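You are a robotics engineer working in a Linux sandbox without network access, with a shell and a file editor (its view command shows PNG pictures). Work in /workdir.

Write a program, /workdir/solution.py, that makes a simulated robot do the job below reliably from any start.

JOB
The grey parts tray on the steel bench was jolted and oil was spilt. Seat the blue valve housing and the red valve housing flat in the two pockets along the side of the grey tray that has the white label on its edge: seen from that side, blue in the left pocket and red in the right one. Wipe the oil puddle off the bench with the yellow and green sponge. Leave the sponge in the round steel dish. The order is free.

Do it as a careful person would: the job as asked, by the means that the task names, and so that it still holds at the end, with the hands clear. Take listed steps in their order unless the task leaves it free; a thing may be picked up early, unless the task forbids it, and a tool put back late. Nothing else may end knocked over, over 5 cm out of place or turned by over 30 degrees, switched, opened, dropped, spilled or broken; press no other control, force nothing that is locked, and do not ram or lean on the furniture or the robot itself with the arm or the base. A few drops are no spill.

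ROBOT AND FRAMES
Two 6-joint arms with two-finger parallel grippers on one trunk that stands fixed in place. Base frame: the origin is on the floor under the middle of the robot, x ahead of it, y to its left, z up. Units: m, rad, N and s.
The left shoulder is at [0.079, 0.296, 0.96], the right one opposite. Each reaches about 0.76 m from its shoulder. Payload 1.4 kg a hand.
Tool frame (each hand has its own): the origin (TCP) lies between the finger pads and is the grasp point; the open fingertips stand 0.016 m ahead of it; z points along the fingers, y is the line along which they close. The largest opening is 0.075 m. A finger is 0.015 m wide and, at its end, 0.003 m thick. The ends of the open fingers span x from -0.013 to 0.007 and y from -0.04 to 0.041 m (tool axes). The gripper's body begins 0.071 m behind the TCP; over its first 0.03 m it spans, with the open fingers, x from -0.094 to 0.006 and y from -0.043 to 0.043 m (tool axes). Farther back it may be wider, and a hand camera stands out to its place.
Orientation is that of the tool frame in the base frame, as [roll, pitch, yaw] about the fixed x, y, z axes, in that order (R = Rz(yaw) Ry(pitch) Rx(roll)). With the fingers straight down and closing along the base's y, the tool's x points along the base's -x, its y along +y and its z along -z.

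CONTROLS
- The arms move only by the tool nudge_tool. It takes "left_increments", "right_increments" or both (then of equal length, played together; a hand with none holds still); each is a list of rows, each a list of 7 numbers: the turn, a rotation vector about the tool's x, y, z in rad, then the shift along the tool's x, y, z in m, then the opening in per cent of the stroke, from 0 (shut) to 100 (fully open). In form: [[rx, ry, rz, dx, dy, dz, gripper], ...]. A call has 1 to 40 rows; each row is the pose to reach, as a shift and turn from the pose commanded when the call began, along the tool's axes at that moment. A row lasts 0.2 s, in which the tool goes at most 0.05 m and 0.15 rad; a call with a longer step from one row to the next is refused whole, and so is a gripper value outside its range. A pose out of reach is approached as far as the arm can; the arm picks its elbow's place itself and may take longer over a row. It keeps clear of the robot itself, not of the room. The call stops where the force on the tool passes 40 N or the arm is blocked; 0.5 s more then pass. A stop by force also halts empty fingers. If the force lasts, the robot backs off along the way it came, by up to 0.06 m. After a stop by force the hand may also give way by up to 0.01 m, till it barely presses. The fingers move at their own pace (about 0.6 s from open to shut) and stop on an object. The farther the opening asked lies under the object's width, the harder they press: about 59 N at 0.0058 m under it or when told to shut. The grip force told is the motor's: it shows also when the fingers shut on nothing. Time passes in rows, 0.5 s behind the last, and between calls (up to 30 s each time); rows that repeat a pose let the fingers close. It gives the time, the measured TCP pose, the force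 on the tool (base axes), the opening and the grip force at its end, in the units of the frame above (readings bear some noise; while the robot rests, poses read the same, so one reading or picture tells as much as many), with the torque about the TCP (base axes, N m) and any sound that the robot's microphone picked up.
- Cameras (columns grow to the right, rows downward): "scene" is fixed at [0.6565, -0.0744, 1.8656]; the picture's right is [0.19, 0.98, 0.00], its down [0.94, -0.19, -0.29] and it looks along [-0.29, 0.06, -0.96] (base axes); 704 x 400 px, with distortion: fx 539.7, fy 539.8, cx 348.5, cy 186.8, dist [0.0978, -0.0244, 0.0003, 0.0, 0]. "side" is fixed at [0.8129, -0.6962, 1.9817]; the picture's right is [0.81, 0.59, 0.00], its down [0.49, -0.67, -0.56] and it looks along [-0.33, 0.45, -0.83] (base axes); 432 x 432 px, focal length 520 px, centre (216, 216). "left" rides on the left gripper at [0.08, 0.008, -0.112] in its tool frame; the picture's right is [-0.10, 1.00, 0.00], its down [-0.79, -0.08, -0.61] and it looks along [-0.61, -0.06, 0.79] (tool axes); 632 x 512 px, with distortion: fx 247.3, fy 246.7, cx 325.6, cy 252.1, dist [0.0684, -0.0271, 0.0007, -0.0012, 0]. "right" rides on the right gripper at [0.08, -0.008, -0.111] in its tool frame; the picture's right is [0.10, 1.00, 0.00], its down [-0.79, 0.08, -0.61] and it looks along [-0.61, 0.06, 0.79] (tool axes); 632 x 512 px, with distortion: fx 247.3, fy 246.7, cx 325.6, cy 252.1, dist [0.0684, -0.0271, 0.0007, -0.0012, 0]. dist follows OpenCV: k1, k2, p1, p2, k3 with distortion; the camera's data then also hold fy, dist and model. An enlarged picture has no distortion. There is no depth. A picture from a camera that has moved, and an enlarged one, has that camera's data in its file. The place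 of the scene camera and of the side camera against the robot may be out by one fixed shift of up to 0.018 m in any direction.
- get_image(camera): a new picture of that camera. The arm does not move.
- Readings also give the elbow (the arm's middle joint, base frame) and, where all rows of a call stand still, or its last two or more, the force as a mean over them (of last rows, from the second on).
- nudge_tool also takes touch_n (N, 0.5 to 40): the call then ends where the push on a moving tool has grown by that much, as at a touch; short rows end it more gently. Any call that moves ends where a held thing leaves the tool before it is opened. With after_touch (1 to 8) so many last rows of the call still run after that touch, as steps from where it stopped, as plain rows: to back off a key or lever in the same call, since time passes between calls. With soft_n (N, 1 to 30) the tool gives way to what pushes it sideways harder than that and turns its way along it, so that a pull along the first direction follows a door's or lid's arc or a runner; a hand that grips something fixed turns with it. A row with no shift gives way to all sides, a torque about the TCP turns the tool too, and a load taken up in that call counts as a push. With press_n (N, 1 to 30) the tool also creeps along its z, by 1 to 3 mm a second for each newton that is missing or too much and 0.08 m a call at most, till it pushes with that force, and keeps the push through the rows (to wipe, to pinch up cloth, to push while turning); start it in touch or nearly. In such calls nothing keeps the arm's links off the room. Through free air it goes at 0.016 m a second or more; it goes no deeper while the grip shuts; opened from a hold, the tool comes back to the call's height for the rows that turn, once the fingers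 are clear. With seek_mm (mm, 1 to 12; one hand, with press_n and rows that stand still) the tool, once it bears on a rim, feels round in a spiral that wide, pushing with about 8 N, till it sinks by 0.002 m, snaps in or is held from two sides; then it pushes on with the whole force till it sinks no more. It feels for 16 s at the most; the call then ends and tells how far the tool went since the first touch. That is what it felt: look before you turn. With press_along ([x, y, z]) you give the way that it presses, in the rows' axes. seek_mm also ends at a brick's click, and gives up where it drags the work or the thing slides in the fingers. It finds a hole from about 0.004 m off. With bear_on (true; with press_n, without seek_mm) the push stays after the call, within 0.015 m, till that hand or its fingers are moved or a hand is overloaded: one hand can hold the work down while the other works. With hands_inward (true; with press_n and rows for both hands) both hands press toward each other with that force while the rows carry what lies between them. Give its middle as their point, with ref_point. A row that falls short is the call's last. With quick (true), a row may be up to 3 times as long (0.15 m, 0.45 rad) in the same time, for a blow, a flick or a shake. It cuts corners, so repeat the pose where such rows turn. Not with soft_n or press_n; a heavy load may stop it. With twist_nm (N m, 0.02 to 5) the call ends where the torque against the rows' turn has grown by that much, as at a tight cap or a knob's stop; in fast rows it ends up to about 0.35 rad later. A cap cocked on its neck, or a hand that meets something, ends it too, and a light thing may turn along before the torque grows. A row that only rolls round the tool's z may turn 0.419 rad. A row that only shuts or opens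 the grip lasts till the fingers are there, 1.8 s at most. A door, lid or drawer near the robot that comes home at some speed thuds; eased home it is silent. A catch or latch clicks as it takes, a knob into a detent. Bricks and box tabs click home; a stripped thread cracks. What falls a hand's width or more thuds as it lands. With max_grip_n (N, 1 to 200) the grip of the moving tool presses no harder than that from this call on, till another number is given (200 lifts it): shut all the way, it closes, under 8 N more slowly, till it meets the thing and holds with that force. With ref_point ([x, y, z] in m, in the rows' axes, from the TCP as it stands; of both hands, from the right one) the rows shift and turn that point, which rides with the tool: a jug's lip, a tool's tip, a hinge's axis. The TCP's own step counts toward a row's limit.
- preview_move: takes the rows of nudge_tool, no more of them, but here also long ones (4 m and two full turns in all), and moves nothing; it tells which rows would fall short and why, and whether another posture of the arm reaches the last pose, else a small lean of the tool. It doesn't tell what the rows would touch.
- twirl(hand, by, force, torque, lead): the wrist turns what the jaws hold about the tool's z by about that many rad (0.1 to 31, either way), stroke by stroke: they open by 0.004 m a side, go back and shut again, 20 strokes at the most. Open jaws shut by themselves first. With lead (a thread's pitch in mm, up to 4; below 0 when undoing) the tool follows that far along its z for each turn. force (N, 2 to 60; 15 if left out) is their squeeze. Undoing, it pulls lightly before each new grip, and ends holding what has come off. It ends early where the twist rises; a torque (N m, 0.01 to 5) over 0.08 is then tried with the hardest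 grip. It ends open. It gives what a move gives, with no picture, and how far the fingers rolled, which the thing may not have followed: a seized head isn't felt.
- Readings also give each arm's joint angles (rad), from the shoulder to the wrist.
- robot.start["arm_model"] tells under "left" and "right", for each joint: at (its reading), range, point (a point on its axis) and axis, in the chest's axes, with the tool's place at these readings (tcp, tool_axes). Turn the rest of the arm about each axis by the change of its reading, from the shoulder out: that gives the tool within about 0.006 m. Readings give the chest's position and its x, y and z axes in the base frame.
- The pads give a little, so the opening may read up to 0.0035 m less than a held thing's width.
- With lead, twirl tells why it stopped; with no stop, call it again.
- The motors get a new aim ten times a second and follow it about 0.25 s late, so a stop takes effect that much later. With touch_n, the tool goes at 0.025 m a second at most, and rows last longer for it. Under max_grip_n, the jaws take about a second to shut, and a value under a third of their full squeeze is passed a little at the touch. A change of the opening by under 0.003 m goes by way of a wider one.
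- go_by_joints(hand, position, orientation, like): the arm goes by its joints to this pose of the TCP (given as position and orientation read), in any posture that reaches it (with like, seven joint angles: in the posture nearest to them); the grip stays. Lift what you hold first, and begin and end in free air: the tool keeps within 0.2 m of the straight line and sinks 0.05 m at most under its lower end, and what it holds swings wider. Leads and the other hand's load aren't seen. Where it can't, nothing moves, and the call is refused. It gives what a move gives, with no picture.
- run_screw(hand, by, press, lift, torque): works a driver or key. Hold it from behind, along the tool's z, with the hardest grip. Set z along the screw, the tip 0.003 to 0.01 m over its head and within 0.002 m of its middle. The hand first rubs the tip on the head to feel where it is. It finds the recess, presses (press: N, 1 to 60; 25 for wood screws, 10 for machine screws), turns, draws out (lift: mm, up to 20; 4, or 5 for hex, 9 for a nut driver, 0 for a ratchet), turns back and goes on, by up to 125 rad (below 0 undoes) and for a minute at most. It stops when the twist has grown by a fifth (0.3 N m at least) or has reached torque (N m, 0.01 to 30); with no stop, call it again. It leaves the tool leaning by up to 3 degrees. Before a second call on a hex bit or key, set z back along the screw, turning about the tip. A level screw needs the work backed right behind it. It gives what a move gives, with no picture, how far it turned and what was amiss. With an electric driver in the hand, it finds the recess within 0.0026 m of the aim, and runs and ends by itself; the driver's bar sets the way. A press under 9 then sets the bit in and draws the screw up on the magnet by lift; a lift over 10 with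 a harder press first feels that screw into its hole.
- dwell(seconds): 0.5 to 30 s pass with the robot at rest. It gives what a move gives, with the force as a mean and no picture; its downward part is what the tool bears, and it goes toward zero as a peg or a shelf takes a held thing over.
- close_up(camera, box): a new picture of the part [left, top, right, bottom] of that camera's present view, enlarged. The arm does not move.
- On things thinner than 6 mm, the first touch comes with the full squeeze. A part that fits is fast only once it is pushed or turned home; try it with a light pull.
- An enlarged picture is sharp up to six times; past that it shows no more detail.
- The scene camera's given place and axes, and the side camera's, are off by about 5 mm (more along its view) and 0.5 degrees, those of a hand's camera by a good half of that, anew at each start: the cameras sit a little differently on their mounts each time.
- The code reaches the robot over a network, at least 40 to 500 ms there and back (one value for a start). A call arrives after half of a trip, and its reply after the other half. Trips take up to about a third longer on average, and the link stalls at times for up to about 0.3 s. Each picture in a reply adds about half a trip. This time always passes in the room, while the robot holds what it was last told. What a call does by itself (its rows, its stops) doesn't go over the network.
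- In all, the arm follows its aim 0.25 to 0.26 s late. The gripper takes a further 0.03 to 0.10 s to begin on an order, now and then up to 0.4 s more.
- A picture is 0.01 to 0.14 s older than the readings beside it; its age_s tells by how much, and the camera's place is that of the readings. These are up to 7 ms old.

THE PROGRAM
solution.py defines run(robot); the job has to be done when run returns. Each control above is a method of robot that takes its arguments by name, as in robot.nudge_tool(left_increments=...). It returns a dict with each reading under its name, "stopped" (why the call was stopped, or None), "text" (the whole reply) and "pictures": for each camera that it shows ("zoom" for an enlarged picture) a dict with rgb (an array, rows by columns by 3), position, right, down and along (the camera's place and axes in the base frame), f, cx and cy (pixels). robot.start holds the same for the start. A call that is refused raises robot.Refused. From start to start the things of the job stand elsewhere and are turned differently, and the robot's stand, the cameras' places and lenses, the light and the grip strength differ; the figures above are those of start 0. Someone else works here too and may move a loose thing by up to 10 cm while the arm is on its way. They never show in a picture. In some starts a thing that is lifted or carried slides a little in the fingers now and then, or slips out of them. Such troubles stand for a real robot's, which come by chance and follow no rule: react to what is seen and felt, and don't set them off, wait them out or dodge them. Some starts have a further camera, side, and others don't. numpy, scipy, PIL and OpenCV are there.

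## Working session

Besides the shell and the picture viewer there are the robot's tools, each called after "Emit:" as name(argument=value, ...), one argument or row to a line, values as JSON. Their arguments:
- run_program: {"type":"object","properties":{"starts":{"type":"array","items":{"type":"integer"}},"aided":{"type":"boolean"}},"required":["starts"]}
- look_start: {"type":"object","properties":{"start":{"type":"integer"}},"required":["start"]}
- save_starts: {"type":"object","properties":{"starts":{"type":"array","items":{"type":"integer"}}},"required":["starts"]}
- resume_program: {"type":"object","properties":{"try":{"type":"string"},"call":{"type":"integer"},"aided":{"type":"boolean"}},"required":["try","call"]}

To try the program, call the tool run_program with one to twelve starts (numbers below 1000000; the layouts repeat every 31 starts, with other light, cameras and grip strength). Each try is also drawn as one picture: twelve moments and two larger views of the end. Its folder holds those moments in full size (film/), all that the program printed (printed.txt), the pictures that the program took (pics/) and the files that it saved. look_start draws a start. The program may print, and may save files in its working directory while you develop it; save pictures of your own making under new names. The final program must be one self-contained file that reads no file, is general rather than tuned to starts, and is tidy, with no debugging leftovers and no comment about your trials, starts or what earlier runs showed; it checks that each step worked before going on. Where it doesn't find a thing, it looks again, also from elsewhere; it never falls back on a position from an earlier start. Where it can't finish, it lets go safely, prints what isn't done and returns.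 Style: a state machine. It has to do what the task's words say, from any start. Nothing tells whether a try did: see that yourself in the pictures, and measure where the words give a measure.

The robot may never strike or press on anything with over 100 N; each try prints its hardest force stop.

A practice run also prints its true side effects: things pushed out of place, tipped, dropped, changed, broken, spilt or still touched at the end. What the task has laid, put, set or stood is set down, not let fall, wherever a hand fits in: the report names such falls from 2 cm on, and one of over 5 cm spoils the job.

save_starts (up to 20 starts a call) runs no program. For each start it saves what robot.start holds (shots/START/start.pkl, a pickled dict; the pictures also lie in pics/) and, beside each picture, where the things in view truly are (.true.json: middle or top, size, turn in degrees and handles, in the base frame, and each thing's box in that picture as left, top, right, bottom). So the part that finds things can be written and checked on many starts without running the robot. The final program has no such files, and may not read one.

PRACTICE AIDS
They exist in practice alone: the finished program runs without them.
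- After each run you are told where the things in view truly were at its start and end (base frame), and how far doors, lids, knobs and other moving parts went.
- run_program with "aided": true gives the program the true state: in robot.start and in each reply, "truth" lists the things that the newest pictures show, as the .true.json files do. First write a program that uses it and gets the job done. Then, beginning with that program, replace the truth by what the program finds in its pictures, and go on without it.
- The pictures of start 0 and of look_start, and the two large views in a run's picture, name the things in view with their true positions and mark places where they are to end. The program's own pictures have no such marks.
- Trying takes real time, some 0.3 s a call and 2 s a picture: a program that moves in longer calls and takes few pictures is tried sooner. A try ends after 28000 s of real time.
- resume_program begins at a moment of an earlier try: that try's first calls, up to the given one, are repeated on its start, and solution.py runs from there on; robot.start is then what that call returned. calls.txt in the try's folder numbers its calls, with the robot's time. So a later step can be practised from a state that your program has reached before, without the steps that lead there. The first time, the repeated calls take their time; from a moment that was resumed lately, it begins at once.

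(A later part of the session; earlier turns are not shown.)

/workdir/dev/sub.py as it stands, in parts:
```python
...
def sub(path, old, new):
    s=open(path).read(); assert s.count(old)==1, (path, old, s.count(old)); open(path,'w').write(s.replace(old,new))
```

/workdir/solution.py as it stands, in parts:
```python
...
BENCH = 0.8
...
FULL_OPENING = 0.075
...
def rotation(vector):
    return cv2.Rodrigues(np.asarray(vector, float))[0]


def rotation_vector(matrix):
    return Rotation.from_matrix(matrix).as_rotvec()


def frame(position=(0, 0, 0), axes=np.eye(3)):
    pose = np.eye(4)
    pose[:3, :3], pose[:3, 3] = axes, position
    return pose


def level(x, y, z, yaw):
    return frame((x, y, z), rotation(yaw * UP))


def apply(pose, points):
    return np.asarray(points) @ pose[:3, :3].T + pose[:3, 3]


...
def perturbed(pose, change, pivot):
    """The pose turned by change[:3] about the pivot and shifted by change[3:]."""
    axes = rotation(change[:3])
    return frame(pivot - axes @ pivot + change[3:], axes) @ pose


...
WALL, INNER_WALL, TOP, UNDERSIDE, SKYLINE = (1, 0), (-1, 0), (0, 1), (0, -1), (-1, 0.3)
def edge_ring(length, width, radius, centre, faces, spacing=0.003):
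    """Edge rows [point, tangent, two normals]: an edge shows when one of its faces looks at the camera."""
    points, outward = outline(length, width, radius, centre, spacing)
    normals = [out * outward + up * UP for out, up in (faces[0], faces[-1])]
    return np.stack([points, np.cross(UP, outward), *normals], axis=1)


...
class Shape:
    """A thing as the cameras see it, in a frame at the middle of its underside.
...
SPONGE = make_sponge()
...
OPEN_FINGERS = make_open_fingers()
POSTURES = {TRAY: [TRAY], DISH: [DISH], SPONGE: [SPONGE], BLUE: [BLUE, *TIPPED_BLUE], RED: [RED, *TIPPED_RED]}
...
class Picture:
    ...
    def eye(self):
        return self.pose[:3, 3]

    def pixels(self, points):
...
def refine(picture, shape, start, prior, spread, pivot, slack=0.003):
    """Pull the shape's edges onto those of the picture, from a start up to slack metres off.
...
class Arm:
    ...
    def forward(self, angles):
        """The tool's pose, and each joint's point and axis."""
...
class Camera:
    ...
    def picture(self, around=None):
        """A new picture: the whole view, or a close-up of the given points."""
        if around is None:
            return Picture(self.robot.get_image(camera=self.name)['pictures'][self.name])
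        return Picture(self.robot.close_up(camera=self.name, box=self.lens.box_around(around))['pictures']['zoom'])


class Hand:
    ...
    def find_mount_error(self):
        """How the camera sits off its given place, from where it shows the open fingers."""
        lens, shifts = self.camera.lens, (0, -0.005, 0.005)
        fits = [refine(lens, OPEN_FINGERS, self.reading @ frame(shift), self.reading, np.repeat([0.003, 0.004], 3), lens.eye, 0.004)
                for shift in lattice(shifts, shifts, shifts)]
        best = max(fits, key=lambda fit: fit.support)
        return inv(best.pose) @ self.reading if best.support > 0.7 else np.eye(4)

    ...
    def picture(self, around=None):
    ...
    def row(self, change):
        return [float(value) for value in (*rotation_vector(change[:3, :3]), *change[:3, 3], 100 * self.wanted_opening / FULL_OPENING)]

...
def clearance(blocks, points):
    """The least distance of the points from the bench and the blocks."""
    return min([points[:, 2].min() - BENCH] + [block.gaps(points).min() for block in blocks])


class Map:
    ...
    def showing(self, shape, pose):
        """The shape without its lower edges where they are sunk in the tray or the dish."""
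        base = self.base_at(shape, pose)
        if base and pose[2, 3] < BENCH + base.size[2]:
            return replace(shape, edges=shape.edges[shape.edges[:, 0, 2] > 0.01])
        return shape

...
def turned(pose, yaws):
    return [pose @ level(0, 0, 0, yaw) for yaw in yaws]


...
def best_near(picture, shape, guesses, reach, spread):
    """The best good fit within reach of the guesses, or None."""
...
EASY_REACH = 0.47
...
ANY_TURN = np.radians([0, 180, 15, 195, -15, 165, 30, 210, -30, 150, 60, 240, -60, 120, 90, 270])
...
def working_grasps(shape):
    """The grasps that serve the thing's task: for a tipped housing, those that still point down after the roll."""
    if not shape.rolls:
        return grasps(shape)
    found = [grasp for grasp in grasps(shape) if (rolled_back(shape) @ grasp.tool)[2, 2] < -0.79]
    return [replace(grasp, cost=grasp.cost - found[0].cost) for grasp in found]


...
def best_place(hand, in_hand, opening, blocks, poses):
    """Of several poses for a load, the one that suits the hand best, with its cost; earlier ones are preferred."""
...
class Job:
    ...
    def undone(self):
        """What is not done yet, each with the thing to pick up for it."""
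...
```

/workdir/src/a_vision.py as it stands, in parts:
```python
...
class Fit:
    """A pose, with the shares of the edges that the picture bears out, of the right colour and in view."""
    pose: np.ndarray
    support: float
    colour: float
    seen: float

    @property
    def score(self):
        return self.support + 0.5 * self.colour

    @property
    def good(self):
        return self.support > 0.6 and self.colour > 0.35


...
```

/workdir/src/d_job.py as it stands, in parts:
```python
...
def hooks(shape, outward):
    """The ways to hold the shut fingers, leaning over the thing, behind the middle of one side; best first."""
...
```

```bash
cd /workdir && sed -n 1300,1695p solution.py
```

```text
    EASY_COST = 22

    def __init__(self, robot):
        self.bench = Map()
        self.eyes = Eyes(robot, self.bench)
        self.hands = Hand(robot, 'left'), Hand(robot, 'right')
        self.hand, self.plan, self.planned_at = self.hands[0], None, None
        self.tries, self.seated = Counter(), set()
        self.label_read, self.oil_left, self.bench_clean = False, None, False
        self.troubles = Setback, robot.Refused, LookupError, ValueError, cv2.error

    def run(self):
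        """Step through the states; a step that fails, also on data it cannot use, leads to recovery."""
        state, setbacks = State.SURVEY, 0
        while state is not State.FINISH:
            try:
                state = getattr(self, state.name.lower())()
            except self.troubles as trouble:
                print(f'{state.name}: {trouble}')
                setbacks += 1
                state = State.RECOVER if setbacks < self.MOST_SETBACKS else State.FINISH
        self.finish()

    # ---- what is done and what to do

    def undone(self):
        """What is not done yet, each with the thing to pick up for it."""
        bench = self.bench
        left = [(housing, f'the {housing.name} is not seated') for housing in (BLUE, RED) if housing not in self.seated]
        if bench.oil is None:
            left.append((None, 'the oil was not found'))
        elif not self.bench_clean:
            left.append((SPONGE, 'the oil is not wiped up'))
        if not (SPONGE in bench and DISH in bench and sideways(bench[SPONGE], bench[DISH]) < 0.022):
            left.append((SPONGE, 'the sponge is not in the dish'))
        return left

    def owner(self, base):
        """The hand on the side of the tray or the dish."""
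        return self.hands[int(self.bench[base][1, 3] < 0)]

    def goals(self, shape):
        """The poses in which the thing may be set down when its task is done."""
        if shape.rolls:
            near = self.bench[shape] if shape in self.bench else self.hand.pose
            return [place @ rolled_back(shape) for place in self.free_places(shape, near)]
        if shape is SPONGE:
            return turned(raised(self.bench[DISH], DISH_FLOOR), ANY_TURN - yaw_of(self.bench[DISH]))
        return turned(self.bench.pocket(shape), (0, np.pi))

    def outward(self, oil):
        """The level direction from the wiping arm's shoulder to the oil."""
        offset = (oil.mean(axis=0) - self.owner(DISH).arm.points[0]) * (1, 1, 0)
        return offset / norm(offset)

    def on_oil(self, oil):
        """Poses of the sponge on the far part of the oil."""
        return turned(frame(oil.mean(axis=0) + 0.02 * self.outward(oil)), ANY_TURN)

    def free_places(self, shape, near):
        """Free places on the bench, near a pose, where the hand that needs the thing reaches it easily."""
        spots = self.bench.free_spots(shape)
        stretch = abs(norm(spots - self.owner(BASES[shape]).arm.points[0, :2], axis=1) - 0.38)
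        spots = spots[np.argsort(norm(spots - near[:2, 3], axis=1) + 5 * np.maximum(stretch - 0.06, 0))]
        return [pose for spot in spots[:12:4] for pose in turned(level(*spot, BENCH, 0), ANY_TURN)] or [level(*near[:2, 3], BENCH, 0)]

    def handy_places(self, shape, near):
        """The free places at which the thing is easy to grip for its task."""
        hand, blocks, places = self.owner(BASES[shape]), self.bench.blocks(shape), self.free_places(shape, near)
        return [place for place in places
                if any(best_place(hand, inv(grasp.tool), grasp.opening, blocks, [place])[1] < 2 for grasp in working_grasps(shape)[:4])] or places

    def plan_for(self, shape):
        """Grip the thing for its task if that is easy; else it may be better to bring it within easy reach first."""
        bench, owner = self.bench, self.owner(BASES[shape])
        stations = [self.goals(shape)] + ([self.on_oil(self.oil_left)] if shape is SPONGE and self.oil_left is not None else [])
        plans = [plan_grasp(owner, shape, bench, working_grasps(shape), stations)]
        if plans[0].cost > self.EASY_COST and bench.base_of(shape) is None:
            plans.append(plan_hook(owner, shape, bench))
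        if min(plan.cost for plan in plans) > 2 * self.EASY_COST:
            places = self.handy_places(shape, bench[shape])
            relays = [plan_grasp(hand, shape, bench, grasps(shape), [places]) for hand in self.hands]
            plans += [replace(plan, relay=True, cost=plan.cost + self.EASY_COST) for plan in relays]
        return min(plans, key=lambda plan: plan.cost)

    def best_for_load(self, poses):
        return best_place(self.hand, self.hand.in_hand, self.hand.opening, self.bench.blocks(), poses)[0]

    # ---- shared moves

    def park(self, *hands):
        for hand in hands:
            if distance(hand.pose, hand.parking) > 0.06:
                travel(hand, self.bench, hand.parking, None)

    def steer(self, shape, goal, within):
        """Bring the hand to goal(), which depends on the map, as its camera sees the shape."""
        hand = self.hand
        for _ in range(6):
            if sideways(hand.pose, goal()) > 0.02:
                travel(hand, self.bench, goal())
            else:
                hand.move(goal(), 0.008, 0.7 * within)
            self.eyes.sight(hand, shape)
            if miss(hand.pose, goal()) < within and angle_between(hand.pose, goal()) < 25 * within:
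                return
            within *= 1.12
        raise Setback(f'the {hand.side} hand does not come to its place over the {shape.name}')

    def grasp_pose(self, height):
        """The planned pose of the tool, raised by the height, at the thing as it was last seen."""
        pose, planned_at = self.bench[self.plan.shape], self.planned_at
        if sideways(pose, planned_at) > 0.012 or abs(wrapped(yaw_of(pose) - yaw_of(planned_at), np.pi)) > 0.2:
            raise Setback(f'the {self.plan.shape.name} is not where it was seen before')
        if angle_between(pose, planned_at) > np.pi / 2:
            pose = pose @ level(0, 0, 0, np.pi)
        return raised(pose @ self.plan.grasp.tool, height)

    def let_go(self, lift):
        """Open the fingers and lift them; if a pocket's rim keeps them from opening, open them a little higher."""
        hand, shape, width = self.hand, self.hand.load, self.hand.opening
        opening = FULL_OPENING if shape is SPONGE else min(width + 0.014, FULL_OPENING)
        self.bench.things[shape] = hand.load_pose
        hand.release(opening)
        if shape is not SPONGE and hand.opening < width + 0.004:
            hand.set_opening(0)
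            hand.move(raised(hand.pose, 0.003), 0.002)
            hand.set_opening(opening)
        hand.move(raised(hand.pose, lift), 0.01, 0.008)

    def set_down(self, place):
        """Set the load on the bench; the next survey has to show how it lies."""
        hand, shape = self.hand, self.hand.load
        travel(hand, self.bench, hand.holding(raised(place, 0.015)))
        hand.move(hand.holding(place), 0.005)
        self.let_go(0.05)
        self.bench.forget(shape)

    # ---- the states

    def survey(self):
        """Take the hands out of the view and map the bench."""
        self.park(*self.hands)
        self.eyes.survey()
        return State.CHOOSE if self.bench.complete() else State.SEARCH

    def search(self):
        """Look with the hands' cameras for what the fixed ones do not show."""
        bench = self.bench
        for hand in self.hands:
            self.hand = hand
            for x, y in ((0.34, 0.32), (0.48, 0.32), (0.46, 0.1), (0.32, 0.08)):
                if bench.complete():
                    break
                place = np.array([x, y * hand.sign])
                travel(hand, bench, vantage(place, 0.2), None)
                view = hand, hand.picture(), place - (0.12, 0.22), place + (0.24, 0.22)
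                for shape in bench.missing():
                    self.eyes.spot(shape, *view)
                if bench.oil is None:
                    self.eyes.spot_oil(*view)
            self.park(hand)
        return State.CHOOSE

    def choose(self):
        """Take up the easiest open task."""
        bench = self.bench
        self.seated = {housing for housing in self.seated
                       if housing in bench and TRAY in bench and sideways(bench[housing], bench.pocket(housing)) < 0.012}
        if self.oil_left is None and not self.bench_clean:
            self.oil_left = bench.oil
        if TRAY in bench and not self.label_read and self.tries[TRAY] < 3:
            return State.READ_LABEL
        wanted = [posture for shape, _ in self.undone() if shape is SPONGE or self.label_read for posture in POSTURES.get(shape, ())]
        plans = [self.plan_for(shape) for shape in BASES
                 if shape in wanted and shape in bench and BASES[shape] in bench and self.tries[shape] < self.MOST_TRIES]
        plans = [plan for plan in plans if plan.grasp]
        if not plans:
            return State.FINISH
        self.plan = min(plans, key=lambda plan: plan.cost + 30 * (plan.shape is SPONGE) + 20 * self.tries[plan.shape])
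        self.tries[self.plan.shape] += 1
        return State.APPROACH

    def read_label(self):
        """Find the side of the tray that has the label; each try looks from another place."""
        bench = self.bench
        hand = self.hand = self.owner(TRAY)
        back, aside, height = ((0.1, 0, 0.09), (0.12, 0.03, 0.12), (0.08, -0.03, 0.07))[self.tries[TRAY]]
        self.tries[TRAY] += 1
        travel(hand, bench, vantage(bench[TRAY][:2, 3] - (back, aside), height))
        self.eyes.sight(hand, TRAY, wide=True)
        for other in self.hands:
            if other is not hand:
                other.shift_error[:2], other.doubt = hand.shift_error[:2], 0.022
        picture = hand.picture(apply(bench[TRAY], lattice([-TRAY.size[0] / 2], (-0.095, 0.095), (-0.02, 0.04))))
        if not shows_label(picture, bench[TRAY]):
            raise Setback('no white label shows on the side of the grey tray with the empty pockets')
        self.label_read = True
        return State.CHOOSE

    def approach(self):
        """Look at the thing from a little way off and plan anew, then come to just above it."""
        bench, shape = self.bench, self.plan.shape

        def hover():
            return bench[shape] @ self.plan.grasp.tool @ frame((0, 0, -0.03))

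        for _ in range(4):
            hand = self.hand = self.plan.hand
            self.park(*(other for other in self.hands if other is not hand))
            hand.wanted_opening = FULL_OPENING if self.plan.pull is None else HOOK_OPENING
            travel(hand, bench, raised(hover(), 0.035), 0.012)
            self.eyes.sight(hand, shape, wide=True)
            if shape in (BLUE, RED) and bench.in_pocket(shape, bench[shape]):
                self.seated.add(shape)
                return State.SURVEY
            self.plan, self.planned_at = self.plan_for(shape), bench[shape]
            if self.plan.grasp is None:
                raise Setback(f'no hand finds a grip on the {shape.name}')
            if self.plan.hand is hand and sideways(hand.pose, hover()) < 0.03 and angle_between(hand.pose, hover()) < 0.5:
                hand.wanted_opening = self.plan.grasp.opening
                self.steer(shape, lambda: self.grasp_pose(shape.size[2] - TIP_HEIGHT + 0.012), 0.003)
                return State.PICK if self.plan.pull is None else State.FETCH
        raise Setback(f'the plan for the {shape.name} changes with every look')

    def fetch(self):
        """Draw the thing nearer with the shut fingers."""
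        hand, shape = self.hand, self.plan.shape
        start = self.grasp_pose(0)
        end = start @ frame(self.plan.pull)
        hand.move(start, 0.006, 0.003)
        hand.move(end, 0.008)
        self.bench.place(shape, end @ inv(start) @ self.bench[shape])
        hand.move(raised(hand.pose, 0.045), 0.01, 0.008)
        return State.SURVEY

    def pick(self):
        """Grip the thing, check the fingers' gap, lift it a little and see how it sits."""
        hand, shape, grasp = self.hand, self.plan.shape, self.plan.grasp
        if shape is SPONGE:
            hand.move(self.grasp_pose(0), 0.008, 0.002)
        else:
            self.steer(shape, lambda: self.grasp_pose(0), 0.002)
        in_hand = squared(inv(hand.pose) @ self.bench.things.pop(shape))
        hand.grip(shape, in_hand, *((SPONGE_WAIST, 15) if shape is SPONGE else (0, 200)))
        if abs(hand.opening - grasp.width) > (0.016 if shape is SPONGE else 0.004):
            hand.release(grasp.opening)
            raise Setback(f'the fingers have not shut squarely on the {shape.name}')
        hand.move(raised(hand.pose, 0.018), 0.006, 0.004)
        self.eyes.sight_load(hand, hand.picture(apply(hand.load_pose, shape.corners(0.025))))
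        if self.plan.relay:
            return State.PUT_DOWN
        if shape is SPONGE:
            return State.STOW if self.oil_left is None else State.WIPE
        return State.ROLL_OVER if shape.rolls else State.SEAT

    def roll_over(self):
        """Turn a tipped housing, held by its ends, and set it down on its next face."""
        hand, shape = self.hand, self.plan.shape
        place, cost = best_place(hand, hand.in_hand, hand.opening, self.bench.blocks(), self.goals(shape))
        if cost > 3 * self.EASY_COST:
            raise Setback(f'there is no room to roll the {shape.name} over')
        self.set_down(place)
        return State.SURVEY

    def seat(self):
        """Lower the housing into its pocket; see that it is in before letting go, and again after."""
        hand, shape, bench = self.hand, self.plan.shape, self.bench
        in_tray = inv(bench[TRAY]) @ self.best_for_load(self.goals(shape))

        def at(height):
            return hand.holding(raised(bench[TRAY] @ in_tray, height))

        travel(hand, bench, at(0.025))
        self.eyes.sight(hand, TRAY, wide=True)
        for _ in range(3):
            self.steer(TRAY, lambda: at(0.013), 0.0015)
            tips = apply(at(0), hand_points(hand.opening))[:, 2].min() - BENCH
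            hand.move(at(max(0, TRAY.size[2] + 0.001 - tips)), 0.003)
            self.eyes.sight(hand, TRAY)
            if bench.in_pocket(shape, hand.load_pose):
                break
        else:
            raise Setback(f'the {shape.name} does not go into its pocket')
        self.let_go(0.03)
        self.eyes.sight(hand, shape)
        if not bench.in_pocket(shape, bench[shape]):
            raise Setback(f'the {shape.name} does not lie flat in its pocket')
        self.seated.add(shape)
        return State.SURVEY

    def wipe(self):
        """Wipe, and wipe again where the fixed camera still shows oil."""
        hand, bench, oil = self.hand, self.bench, self.oil_left
        for _ in range(3):
            for ends in self.lanes(oil):
                self.wipe_lane(*ends)
            travel(hand, bench, hand.holding(raised(self.best_for_load(self.goals(SPONGE)), 0.045)))
            oil = self.eyes.oil_near(self.eyes.fixed[0], bench.oil)
            if not len(oil):
                break
        return State.STOW

    def lanes(self, oil):
        """The sponge's poses at both ends of each of the overlapping lanes that cover the oil.

        The lanes also cover a strip on the near side, since the hand gives outward as it presses.
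        """
        origin = self.best_for_load(self.on_oil(oil))
        spots = apply(inv(origin), np.r_[oil, oil - 0.025 * self.outward(oil)])
        low, high = spots.min(axis=0), spots.max(axis=0)
        spare = max(0, high[0] - low[0] - 0.024)
        rim = outline(*SPONGE.size[:2], SPONGE.radius, (0, 0, 0.012), 0.01)[0]
        lanes = []
        for x in (low[0] + high[0] + np.linspace(spare, -spare, 1 + int(np.ceil(spare / 0.032)))) / 2:
            stops = [origin @ frame((x, y, 0)) for y in np.arange(low[1] - 0.02, high[1] + 0.025, 0.005)]
            stops = [stop for stop in stops if clearance(self.bench.blocks(), apply(stop, rim)) > 0.011]
            if len(stops) > 1:
                lanes.append((stops[0], stops[-1]))
        if not lanes:
            raise Setback('there is no room to wipe')
        return lanes

    def wipe_lane(self, *ends):
        """Press the sponge along the lane and back, aiming short by what leaning fingers slide on as they press."""
        hand = self.hand
        first, last = (shifted(tool, -0.03 * tool[:3, 2] * (1, 1, 0)) for tool in map(hand.holding, ends))
        travel(hand, self.bench, raised(first, 0.015))
        hand.move(first, 0.005)
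        hand.rub(last, 2)
        hand.move(raised(hand.pose, 0.025), 0.01, 0.004)

    def stow(self):
        """Set the sponge in the dish; if it hides too much of the dish from above, look from beside it."""
        hand, bench = self.hand, self.bench
        in_dish = inv(bench[DISH]) @ self.best_for_load(self.goals(SPONGE))

        def at(height):
            return hand.holding(raised(bench[DISH] @ in_dish, height))

        travel(hand, bench, at(0.045))
        try:
            self.eyes.sight(hand, DISH, wide=True)
        except Setback:
            aside = hand.pose[:3, 1] * (1, 1, 0)
            travel(hand, bench, shifted(at(0.05), -0.085 * aside * np.sign(aside @ hand.pose[:3, 3])))
            self.eyes.sight(hand, DISH, wide=True)
        travel(hand, bench, at(0.04), 0.003)
        hand.move(at(0.006), 0.008, 0.003)
        hand.move(at(0), 0.004)
        self.let_go(0.06)
        return State.SURVEY if self.oil_left is None else State.CHECK_BENCH

    def check_bench(self):
        """Look at the puddle's place from nearby, where no glare hides oil."""
        hand, bench = self.hand, self.bench
        travel(hand, bench, vantage(bench.oil.mean(axis=0), 0.12), None)
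        oil = self.eyes.oil_near(hand, bench.oil)
        self.bench_clean = len(oil) < 0.01 * len(bench.oil)
        self.oil_left = None if self.bench_clean else oil
        return State.SURVEY

    def put_down(self):
        """Set the load on a free place of the bench, to be gripped anew."""
        hand = self.hand
        self.set_down(self.best_for_load(self.handy_places(hand.load, hand.load_pose)))
        return State.SURVEY

    def recover(self):
        """Free the hand, so that the bench can be mapped anew."""
        if self.hand.load is not None:
            return State.PUT_DOWN
        self.hand.move(raised(self.hand.pose, 0.05), 0.012)
        self.hand.forget_errors()
        if self.plan is not None:
            self.bench.forget(self.plan.shape)
        return State.SURVEY

    def finish(self):
        """Lower what is still held until it bears, let go, clear the hands and report."""
        hand = self.hand
        if hand.load is not None:
            with suppress(*self.troubles):
                hand.move(raised(hand.pose, BENCH - hand.load_pose[2, 3]), 0.004, touch_n=15)
        if hand.load is not None:
            with suppress(*self.troubles):
                self.let_go(0.05)
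        for hand in self.hands:
            with suppress(*self.troubles):
                self.park(hand)
        left = [words for _, words in self.undone()]
        print('Not done: ' + '; '.join(left) if left else 'The job is done.')


def run(robot):
    Job(robot).run()
```

```bash
cd /workdir && grep -n "\.seen\|Fit(" src/*.py dev/*.py | head -30; cat dev/build.sh; cat dev/sub.py
```

```text
src/a_vision.py:494:            return Fit(pose, 0, 0, 0)
src/a_vision.py:513:    return Fit(pose, support, colour, seen.mean())
dev/a_vision_v0.py:365:            return Fit(pose, 0, 0, 0)
dev/a_vision_v0.py:381:    return Fit(pose, support, colour, seen.mean())
dev/b_truth.py:17:    out[f]=(best.pose,best.support,best.colour,best.seen); print(f[14:],sh.name[:5],f'{best.support:.2f} {best.colour:.2f} {best.seen:.2f}',((best.pose-known)[:3,3]*1000).round(0),round(np.degrees(tilt_of(best.pose))),flush=True)
dev/core.py:494:            return Fit(pose, 0, 0, 0)
dev/core.py:513:    return Fit(pose, support, colour, seen.mean())
dev/hooks.py:34:    _log('   fit', shape.name, shape.rolls or '', reach, 'OK ' if f else 'BAD', g and f's{g.support:.2f} c{g.colour:.2f} v{g.seen:.2f} {_ps(g.pose)}')
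dev/t_faces2.py:15:        if not fit or fit.support<0.8 or fit.seen<0.9: continue
#!/bin/bash
cd /workdir; cat src/a_vision.py src/b_arms.py src/c_map.py src/d_job.py > dev/core.py
if [ "$1" = clean ]; then cp dev/core.py solution.py; else cat dev/core.py dev/hooks.py > solution.py; fi
python3 -m py_compile solution.py && wc -l solution.py
A,B,C,D=('/workdir/src/'+n for n in ('a_vision.py','b_arms.py','c_map.py','d_job.py'))
def sub(path, old, new):
    s=open(path).read(); assert s.count(old)==1, (path, old, s.count(old)); open(path,'w').write(s.replace(old,new))
```

```bash
cd /workdir && cp -r src src_v6 && cd dev && python3 - <<'EOF'
from sub import *
sub(A, '''    """A pose, with the shares of the edges that the picture bears out, of the right colour and in view."""
    pose: np.ndarray
    support: float
    colour: float
    seen: float
''', '''    """A pose, with the share of the edges that the picture bears out and the share of the right colour."""
    pose: np.ndarray
    support: float
    colour: float
''')
sub(A, 'return Fit(pose, 0, 0, 0)', 'return Fit(pose, 0, 0)')
sub(A, 'return Fit(pose, support, colour, seen.mean())', 'return Fit(pose, support, colour)')
sub('/workdir/dev/hooks.py', ' v{g.seen:.2f}', '')
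EOF
cd .. && dev/build.sh clean && awk 'length>128 {print FILENAME": "FNR": "length": "$0}' src/*.py
```

```text
1694 solution.py
src/a_vision.py: 237: 139:         rings += [edge_ring(bore, bore, bore / 2, (x, y, height / 2), [TOP], 0.002 if face == 0 else 0.0007) for bore, x, y in holes[face]]
src/a_vision.py: 262: 132:     return Shape('sponge', size, radius, np.r_[rim, seam, foot], green, np.radians(np.arange(0, 180, 7.5)), green_or_yellow, yellow)
src/a_vision.py: 496: 137:         slopes = np.stack([((picture.pixels(apply(perturbed(prior, change + 1e-5 * unit, pivot), local)) - pixels) * normals).sum(axis=1)
src/b_arms.py: 121: 132:         fits = [refine(lens, OPEN_FINGERS, self.reading @ frame(shift), self.reading, np.repeat([0.003, 0.004], 3), lens.eye, 0.004)
src/b_arms.py: 176: 135:         return [float(value) for value in (*rotation_vector(change[:3, :3]), *change[:3, 3], 100 * self.wanted_opening / FULL_OPENING)]
src/b_arms.py: 203: 130:             rows += [self.row(inv(origin) @ self.arm.forward(part)[0]) for part in np.linspace(aim, angles + lag, pieces + 1)[1:]]
src/d_job.py: 96: 133:         fits = {posture: best_near(picture, self.bench.showing(posture, pose), guesses, 0.01, spread) for posture in POSTURES[shape]}
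src/d_job.py: 181: 132:             swings = [hand.pose @ frame(axes=rotation((0, swing, 0))) @ hand.in_hand for swing in np.radians([0, -12, 12, -24, 24])]
src/d_job.py: 320: 130:         while slide < 0.105 and norm(offset + slide * way) > EASY_REACH and clearance(blocks, rim + (slide + 0.02) * way) > 0.008:
src/d_job.py: 446: 134:         return [pose for spot in spots[:12:4] for pose in turned(level(*spot, BENCH, 0), ANY_TURN)] or [level(*near[:2, 3], BENCH, 0)]
src/d_job.py: 452: 146:                 if any(best_place(hand, inv(grasp.tool), grasp.opening, blocks, [place])[1] < 2 for grasp in working_grasps(shape)[:4])] or places
src/d_job.py: 555: 133:         wanted = [posture for shape, _ in self.undone() if shape is SPONGE or self.label_read for posture in POSTURES.get(shape, ())]
```

```bash
cd /workdir/dev && python3 - <<'EOF'
from sub import *
sub(A, '''        rings += [edge_ring(bore, bore, bore / 2, (x, y, height / 2), [TOP], 0.002 if face == 0 else 0.0007) for bore, x, y in holes[face]]
''', '''        rings += [edge_ring(bore, bore, bore / 2, (x, y, height / 2), [TOP], 0.002 if face == 0 else 0.0007)
                  for bore, x, y in holes[face]]
''')
sub(A, '''    return Shape('sponge', size, radius, np.r_[rim, seam, foot], green, np.radians(np.arange(0, 180, 7.5)), green_or_yellow, yellow)
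''', '''    yaws = np.radians(np.arange(0, 180, 7.5))
    return Shape('sponge', size, radius, np.r_[rim, seam, foot], green, yaws, green_or_yellow, yellow)
''')
sub(A, '''        slopes = np.stack([((picture.pixels(apply(perturbed(prior, change + 1e-5 * unit, pivot), local)) - pixels) * normals).sum(axis=1)
                           for unit in np.eye(6)], axis=1) / 1e-5
''', '''        nudged = [picture.pixels(apply(perturbed(prior, change + 1e-5 * unit, pivot), local)) for unit in np.eye(6)]
        slopes = np.stack([((moved - pixels) * normals).sum(axis=1) for moved in nudged], axis=1) / 1e-5
''')
sub(B, '''        lens, shifts = self.camera.lens, (0, -0.005, 0.005)
        fits = [refine(lens, OPEN_FINGERS, self.reading @ frame(shift), self.reading, np.repeat([0.003, 0.004], 3), lens.eye, 0.004)
''', '''        lens, shifts, spread = self.camera.lens, (0, -0.005, 0.005), np.repeat([0.003, 0.004], 3)
        fits = [refine(lens, OPEN_FINGERS, self.reading @ frame(shift), self.reading, spread, lens.eye, 0.004)
''')
sub(B, '''        return [float(value) for value in (*rotation_vector(change[:3, :3]), *change[:3, 3], 100 * self.wanted_opening / FULL_OPENING)]
''', '''        per_cent = 100 * self.wanted_opening / FULL_OPENING
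        return [float(value) for value in (*rotation_vector(change[:3, :3]), *change[:3, 3], per_cent)]
''')
sub(B, '''            rows += [self.row(inv(origin) @ self.arm.forward(part)[0]) for part in np.linspace(aim, angles + lag, pieces + 1)[1:]]
''', '''            parts = np.linspace(aim, angles + lag, pieces + 1)[1:]
            rows += [self.row(inv(origin) @ self.arm.forward(part)[0]) for part in parts]
''')
sub(D, '''        fits = {posture: best_near(picture, self.bench.showing(posture, pose), guesses, 0.01, spread) for posture in POSTURES[shape]}
''', '''        fits = {posture: best_near(picture, self.bench.showing(posture, pose), guesses, 0.01, spread)
                for posture in POSTURES[shape]}
''')
sub(D, '''            swings = [hand.pose @ frame(axes=rotation((0, swing, 0))) @ hand.in_hand for swing in np.radians([0, -12, 12, -24, 24])]
''', '''            swings = [hand.pose @ frame(axes=rotation((0, swing, 0))) @ hand.in_hand
                      for swing in np.radians([0, -12, 12, -24, 24])]
''')
sub(D, '''        while slide < 0.105 and norm(offset + slide * way) > EASY_REACH and clearance(blocks, rim + (slide + 0.02) * way) > 0.008:
''', '''        while (slide < 0.105 and norm(offset + slide * way) > EASY_REACH
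               and clearance(blocks, rim + (slide + 0.02) * way) > 0.008):
''')
sub(D, '''        return [pose for spot in spots[:12:4] for pose in turned(level(*spot, BENCH, 0), ANY_TURN)] or [level(*near[:2, 3], BENCH, 0)]
''', '''        places = [pose for spot in spots[:12:4] for pose in turned(level(*spot, BENCH, 0), ANY_TURN)]
        return places or [level(*near[:2, 3], BENCH, 0)]
''')
sub(D, '''        return [place for place in places
                if any(best_place(hand, inv(grasp.tool), grasp.opening, blocks, [place])[1] < 2 for grasp in working_grasps(shape)[:4])] or places
''', '''        ways = working_grasps(shape)[:4]
        return [place for place in places
                if any(best_place(hand, inv(way.tool), way.opening, blocks, [place])[1] < 2 for way in ways)] or places
''')
sub(D, '''        wanted = [posture for shape, _ in self.undone() if shape is SPONGE or self.label_read for posture in POSTURES.get(shape, ())]
''', '''        wanted = [posture for shape, _ in self.undone() if shape is SPONGE or self.label_read
                  for posture in POSTURES.get(shape, ())]
''')
EOF
cd .. && dev/build.sh clean && awk 'length>128 {print FILENAME": "FNR": "length": "$0}' src/*.py; python3 -m pyflakes solution.py 2>&1 | head; diff <(cat src_v6/*.py) solution.py | head -100; md5sum solution.py
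```

```text
1704 solution.py
python3.13: No module named pyflakes
237c237,238
<         rings += [edge_ring(bore, bore, bore / 2, (x, y, height / 2), [TOP], 0.002 if face == 0 else 0.0007) for bore, x, y in holes[face]]
---
>         rings += [edge_ring(bore, bore, bore / 2, (x, y, height / 2), [TOP], 0.002 if face == 0 else 0.0007)
>                   for bore, x, y in holes[face]]
262c263,264
<     return Shape('sponge', size, radius, np.r_[rim, seam, foot], green, np.radians(np.arange(0, 180, 7.5)), green_or_yellow, yellow)
---
>     yaws = np.radians(np.arange(0, 180, 7.5))
>     return Shape('sponge', size, radius, np.r_[rim, seam, foot], green, yaws, green_or_yellow, yellow)
389c391
<     """A pose, with the shares of the edges that the picture bears out, of the right colour and in view."""
---
>     """A pose, with the share of the edges that the picture bears out and the share of the right colour."""
393d394
<     seen: float
494c495
<             return Fit(pose, 0, 0, 0)
---
>             return Fit(pose, 0, 0)
497,498c498,499
<         slopes = np.stack([((picture.pixels(apply(perturbed(prior, change + 1e-5 * unit, pivot), local)) - pixels) * normals).sum(axis=1)
<                            for unit in np.eye(6)], axis=1) / 1e-5
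---
>         nudged = [picture.pixels(apply(perturbed(prior, change + 1e-5 * unit, pivot), local)) for unit in np.eye(6)]
>         slopes = np.stack([((moved - pixels) * normals).sum(axis=1) for moved in nudged], axis=1) / 1e-5
513c514
<     return Fit(pose, support, colour, seen.mean())
---
>     return Fit(pose, support, colour)
677,678c678,679
<         lens, shifts = self.camera.lens, (0, -0.005, 0.005)
<         fits = [refine(lens, OPEN_FINGERS, self.reading @ frame(shift), self.reading, np.repeat([0.003, 0.004], 3), lens.eye, 0.004)
---
>         lens, shifts, spread = self.camera.lens, (0, -0.005, 0.005), np.repeat([0.003, 0.004], 3)
>         fits = [refine(lens, OPEN_FINGERS, self.reading @ frame(shift), self.reading, spread, lens.eye, 0.004)
733c734,735
<         return [float(value) for value in (*rotation_vector(change[:3, :3]), *change[:3, 3], 100 * self.wanted_opening / FULL_OPENING)]
---
>         per_cent = 100 * self.wanted_opening / FULL_OPENING
>         return [float(value) for value in (*rotation_vector(change[:3, :3]), *change[:3, 3], per_cent)]
760c762,763
<             rows += [self.row(inv(origin) @ self.arm.forward(part)[0]) for part in np.linspace(aim, angles + lag, pieces + 1)[1:]]
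---
>             parts = np.linspace(aim, angles + lag, pieces + 1)[1:]
>             rows += [self.row(inv(origin) @ self.arm.forward(part)[0]) for part in parts]
1014c1017,1018
<         fits = {posture: best_near(picture, self.bench.showing(posture, pose), guesses, 0.01, spread) for posture in POSTURES[shape]}
---
>         fits = {posture: best_near(picture, self.bench.showing(posture, pose), guesses, 0.01, spread)
>                 for posture in POSTURES[shape]}
1099c1103,1104
<             swings = [hand.pose @ frame(axes=rotation((0, swing, 0))) @ hand.in_hand for swing in np.radians([0, -12, 12, -24, 24])]
---
>             swings = [hand.pose @ frame(axes=rotation((0, swing, 0))) @ hand.in_hand
>                       for swing in np.radians([0, -12, 12, -24, 24])]
1238c1243,1244
<         while slide < 0.105 and norm(offset + slide * way) > EASY_REACH and clearance(blocks, rim + (slide + 0.02) * way) > 0.008:
---
>         while (slide < 0.105 and norm(offset + slide * way) > EASY_REACH
>                and clearance(blocks, rim + (slide + 0.02) * way) > 0.008):
1364c1370,1371
<         return [pose for spot in spots[:12:4] for pose in turned(level(*spot, BENCH, 0), ANY_TURN)] or [level(*near[:2, 3], BENCH, 0)]
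---
>         places = [pose for spot in spots[:12:4] for pose in turned(level(*spot, BENCH, 0), ANY_TURN)]
>         return places or [level(*near[:2, 3], BENCH, 0)]
1368a1376
>         ways = working_grasps(shape)[:4]
1370c1378
<                 if any(best_place(hand, inv(grasp.tool), grasp.opening, blocks, [place])[1] < 2 for grasp in working_grasps(shape)[:4])] or places
---
>                 if any(best_place(hand, inv(way.tool), way.opening, blocks, [place])[1] < 2 for way in ways)] or places
1473c1481,1482
<         wanted = [posture for shape, _ in self.undone() if shape is SPONGE or self.label_read for posture in POSTURES.get(shape, ())]
---
>         wanted = [posture for shape, _ in self.undone() if shape is SPONGE or self.label_read
>                   for posture in POSTURES.get(shape, ())]
39270c4b56d811847f8c169928a8608f  solution.py
```

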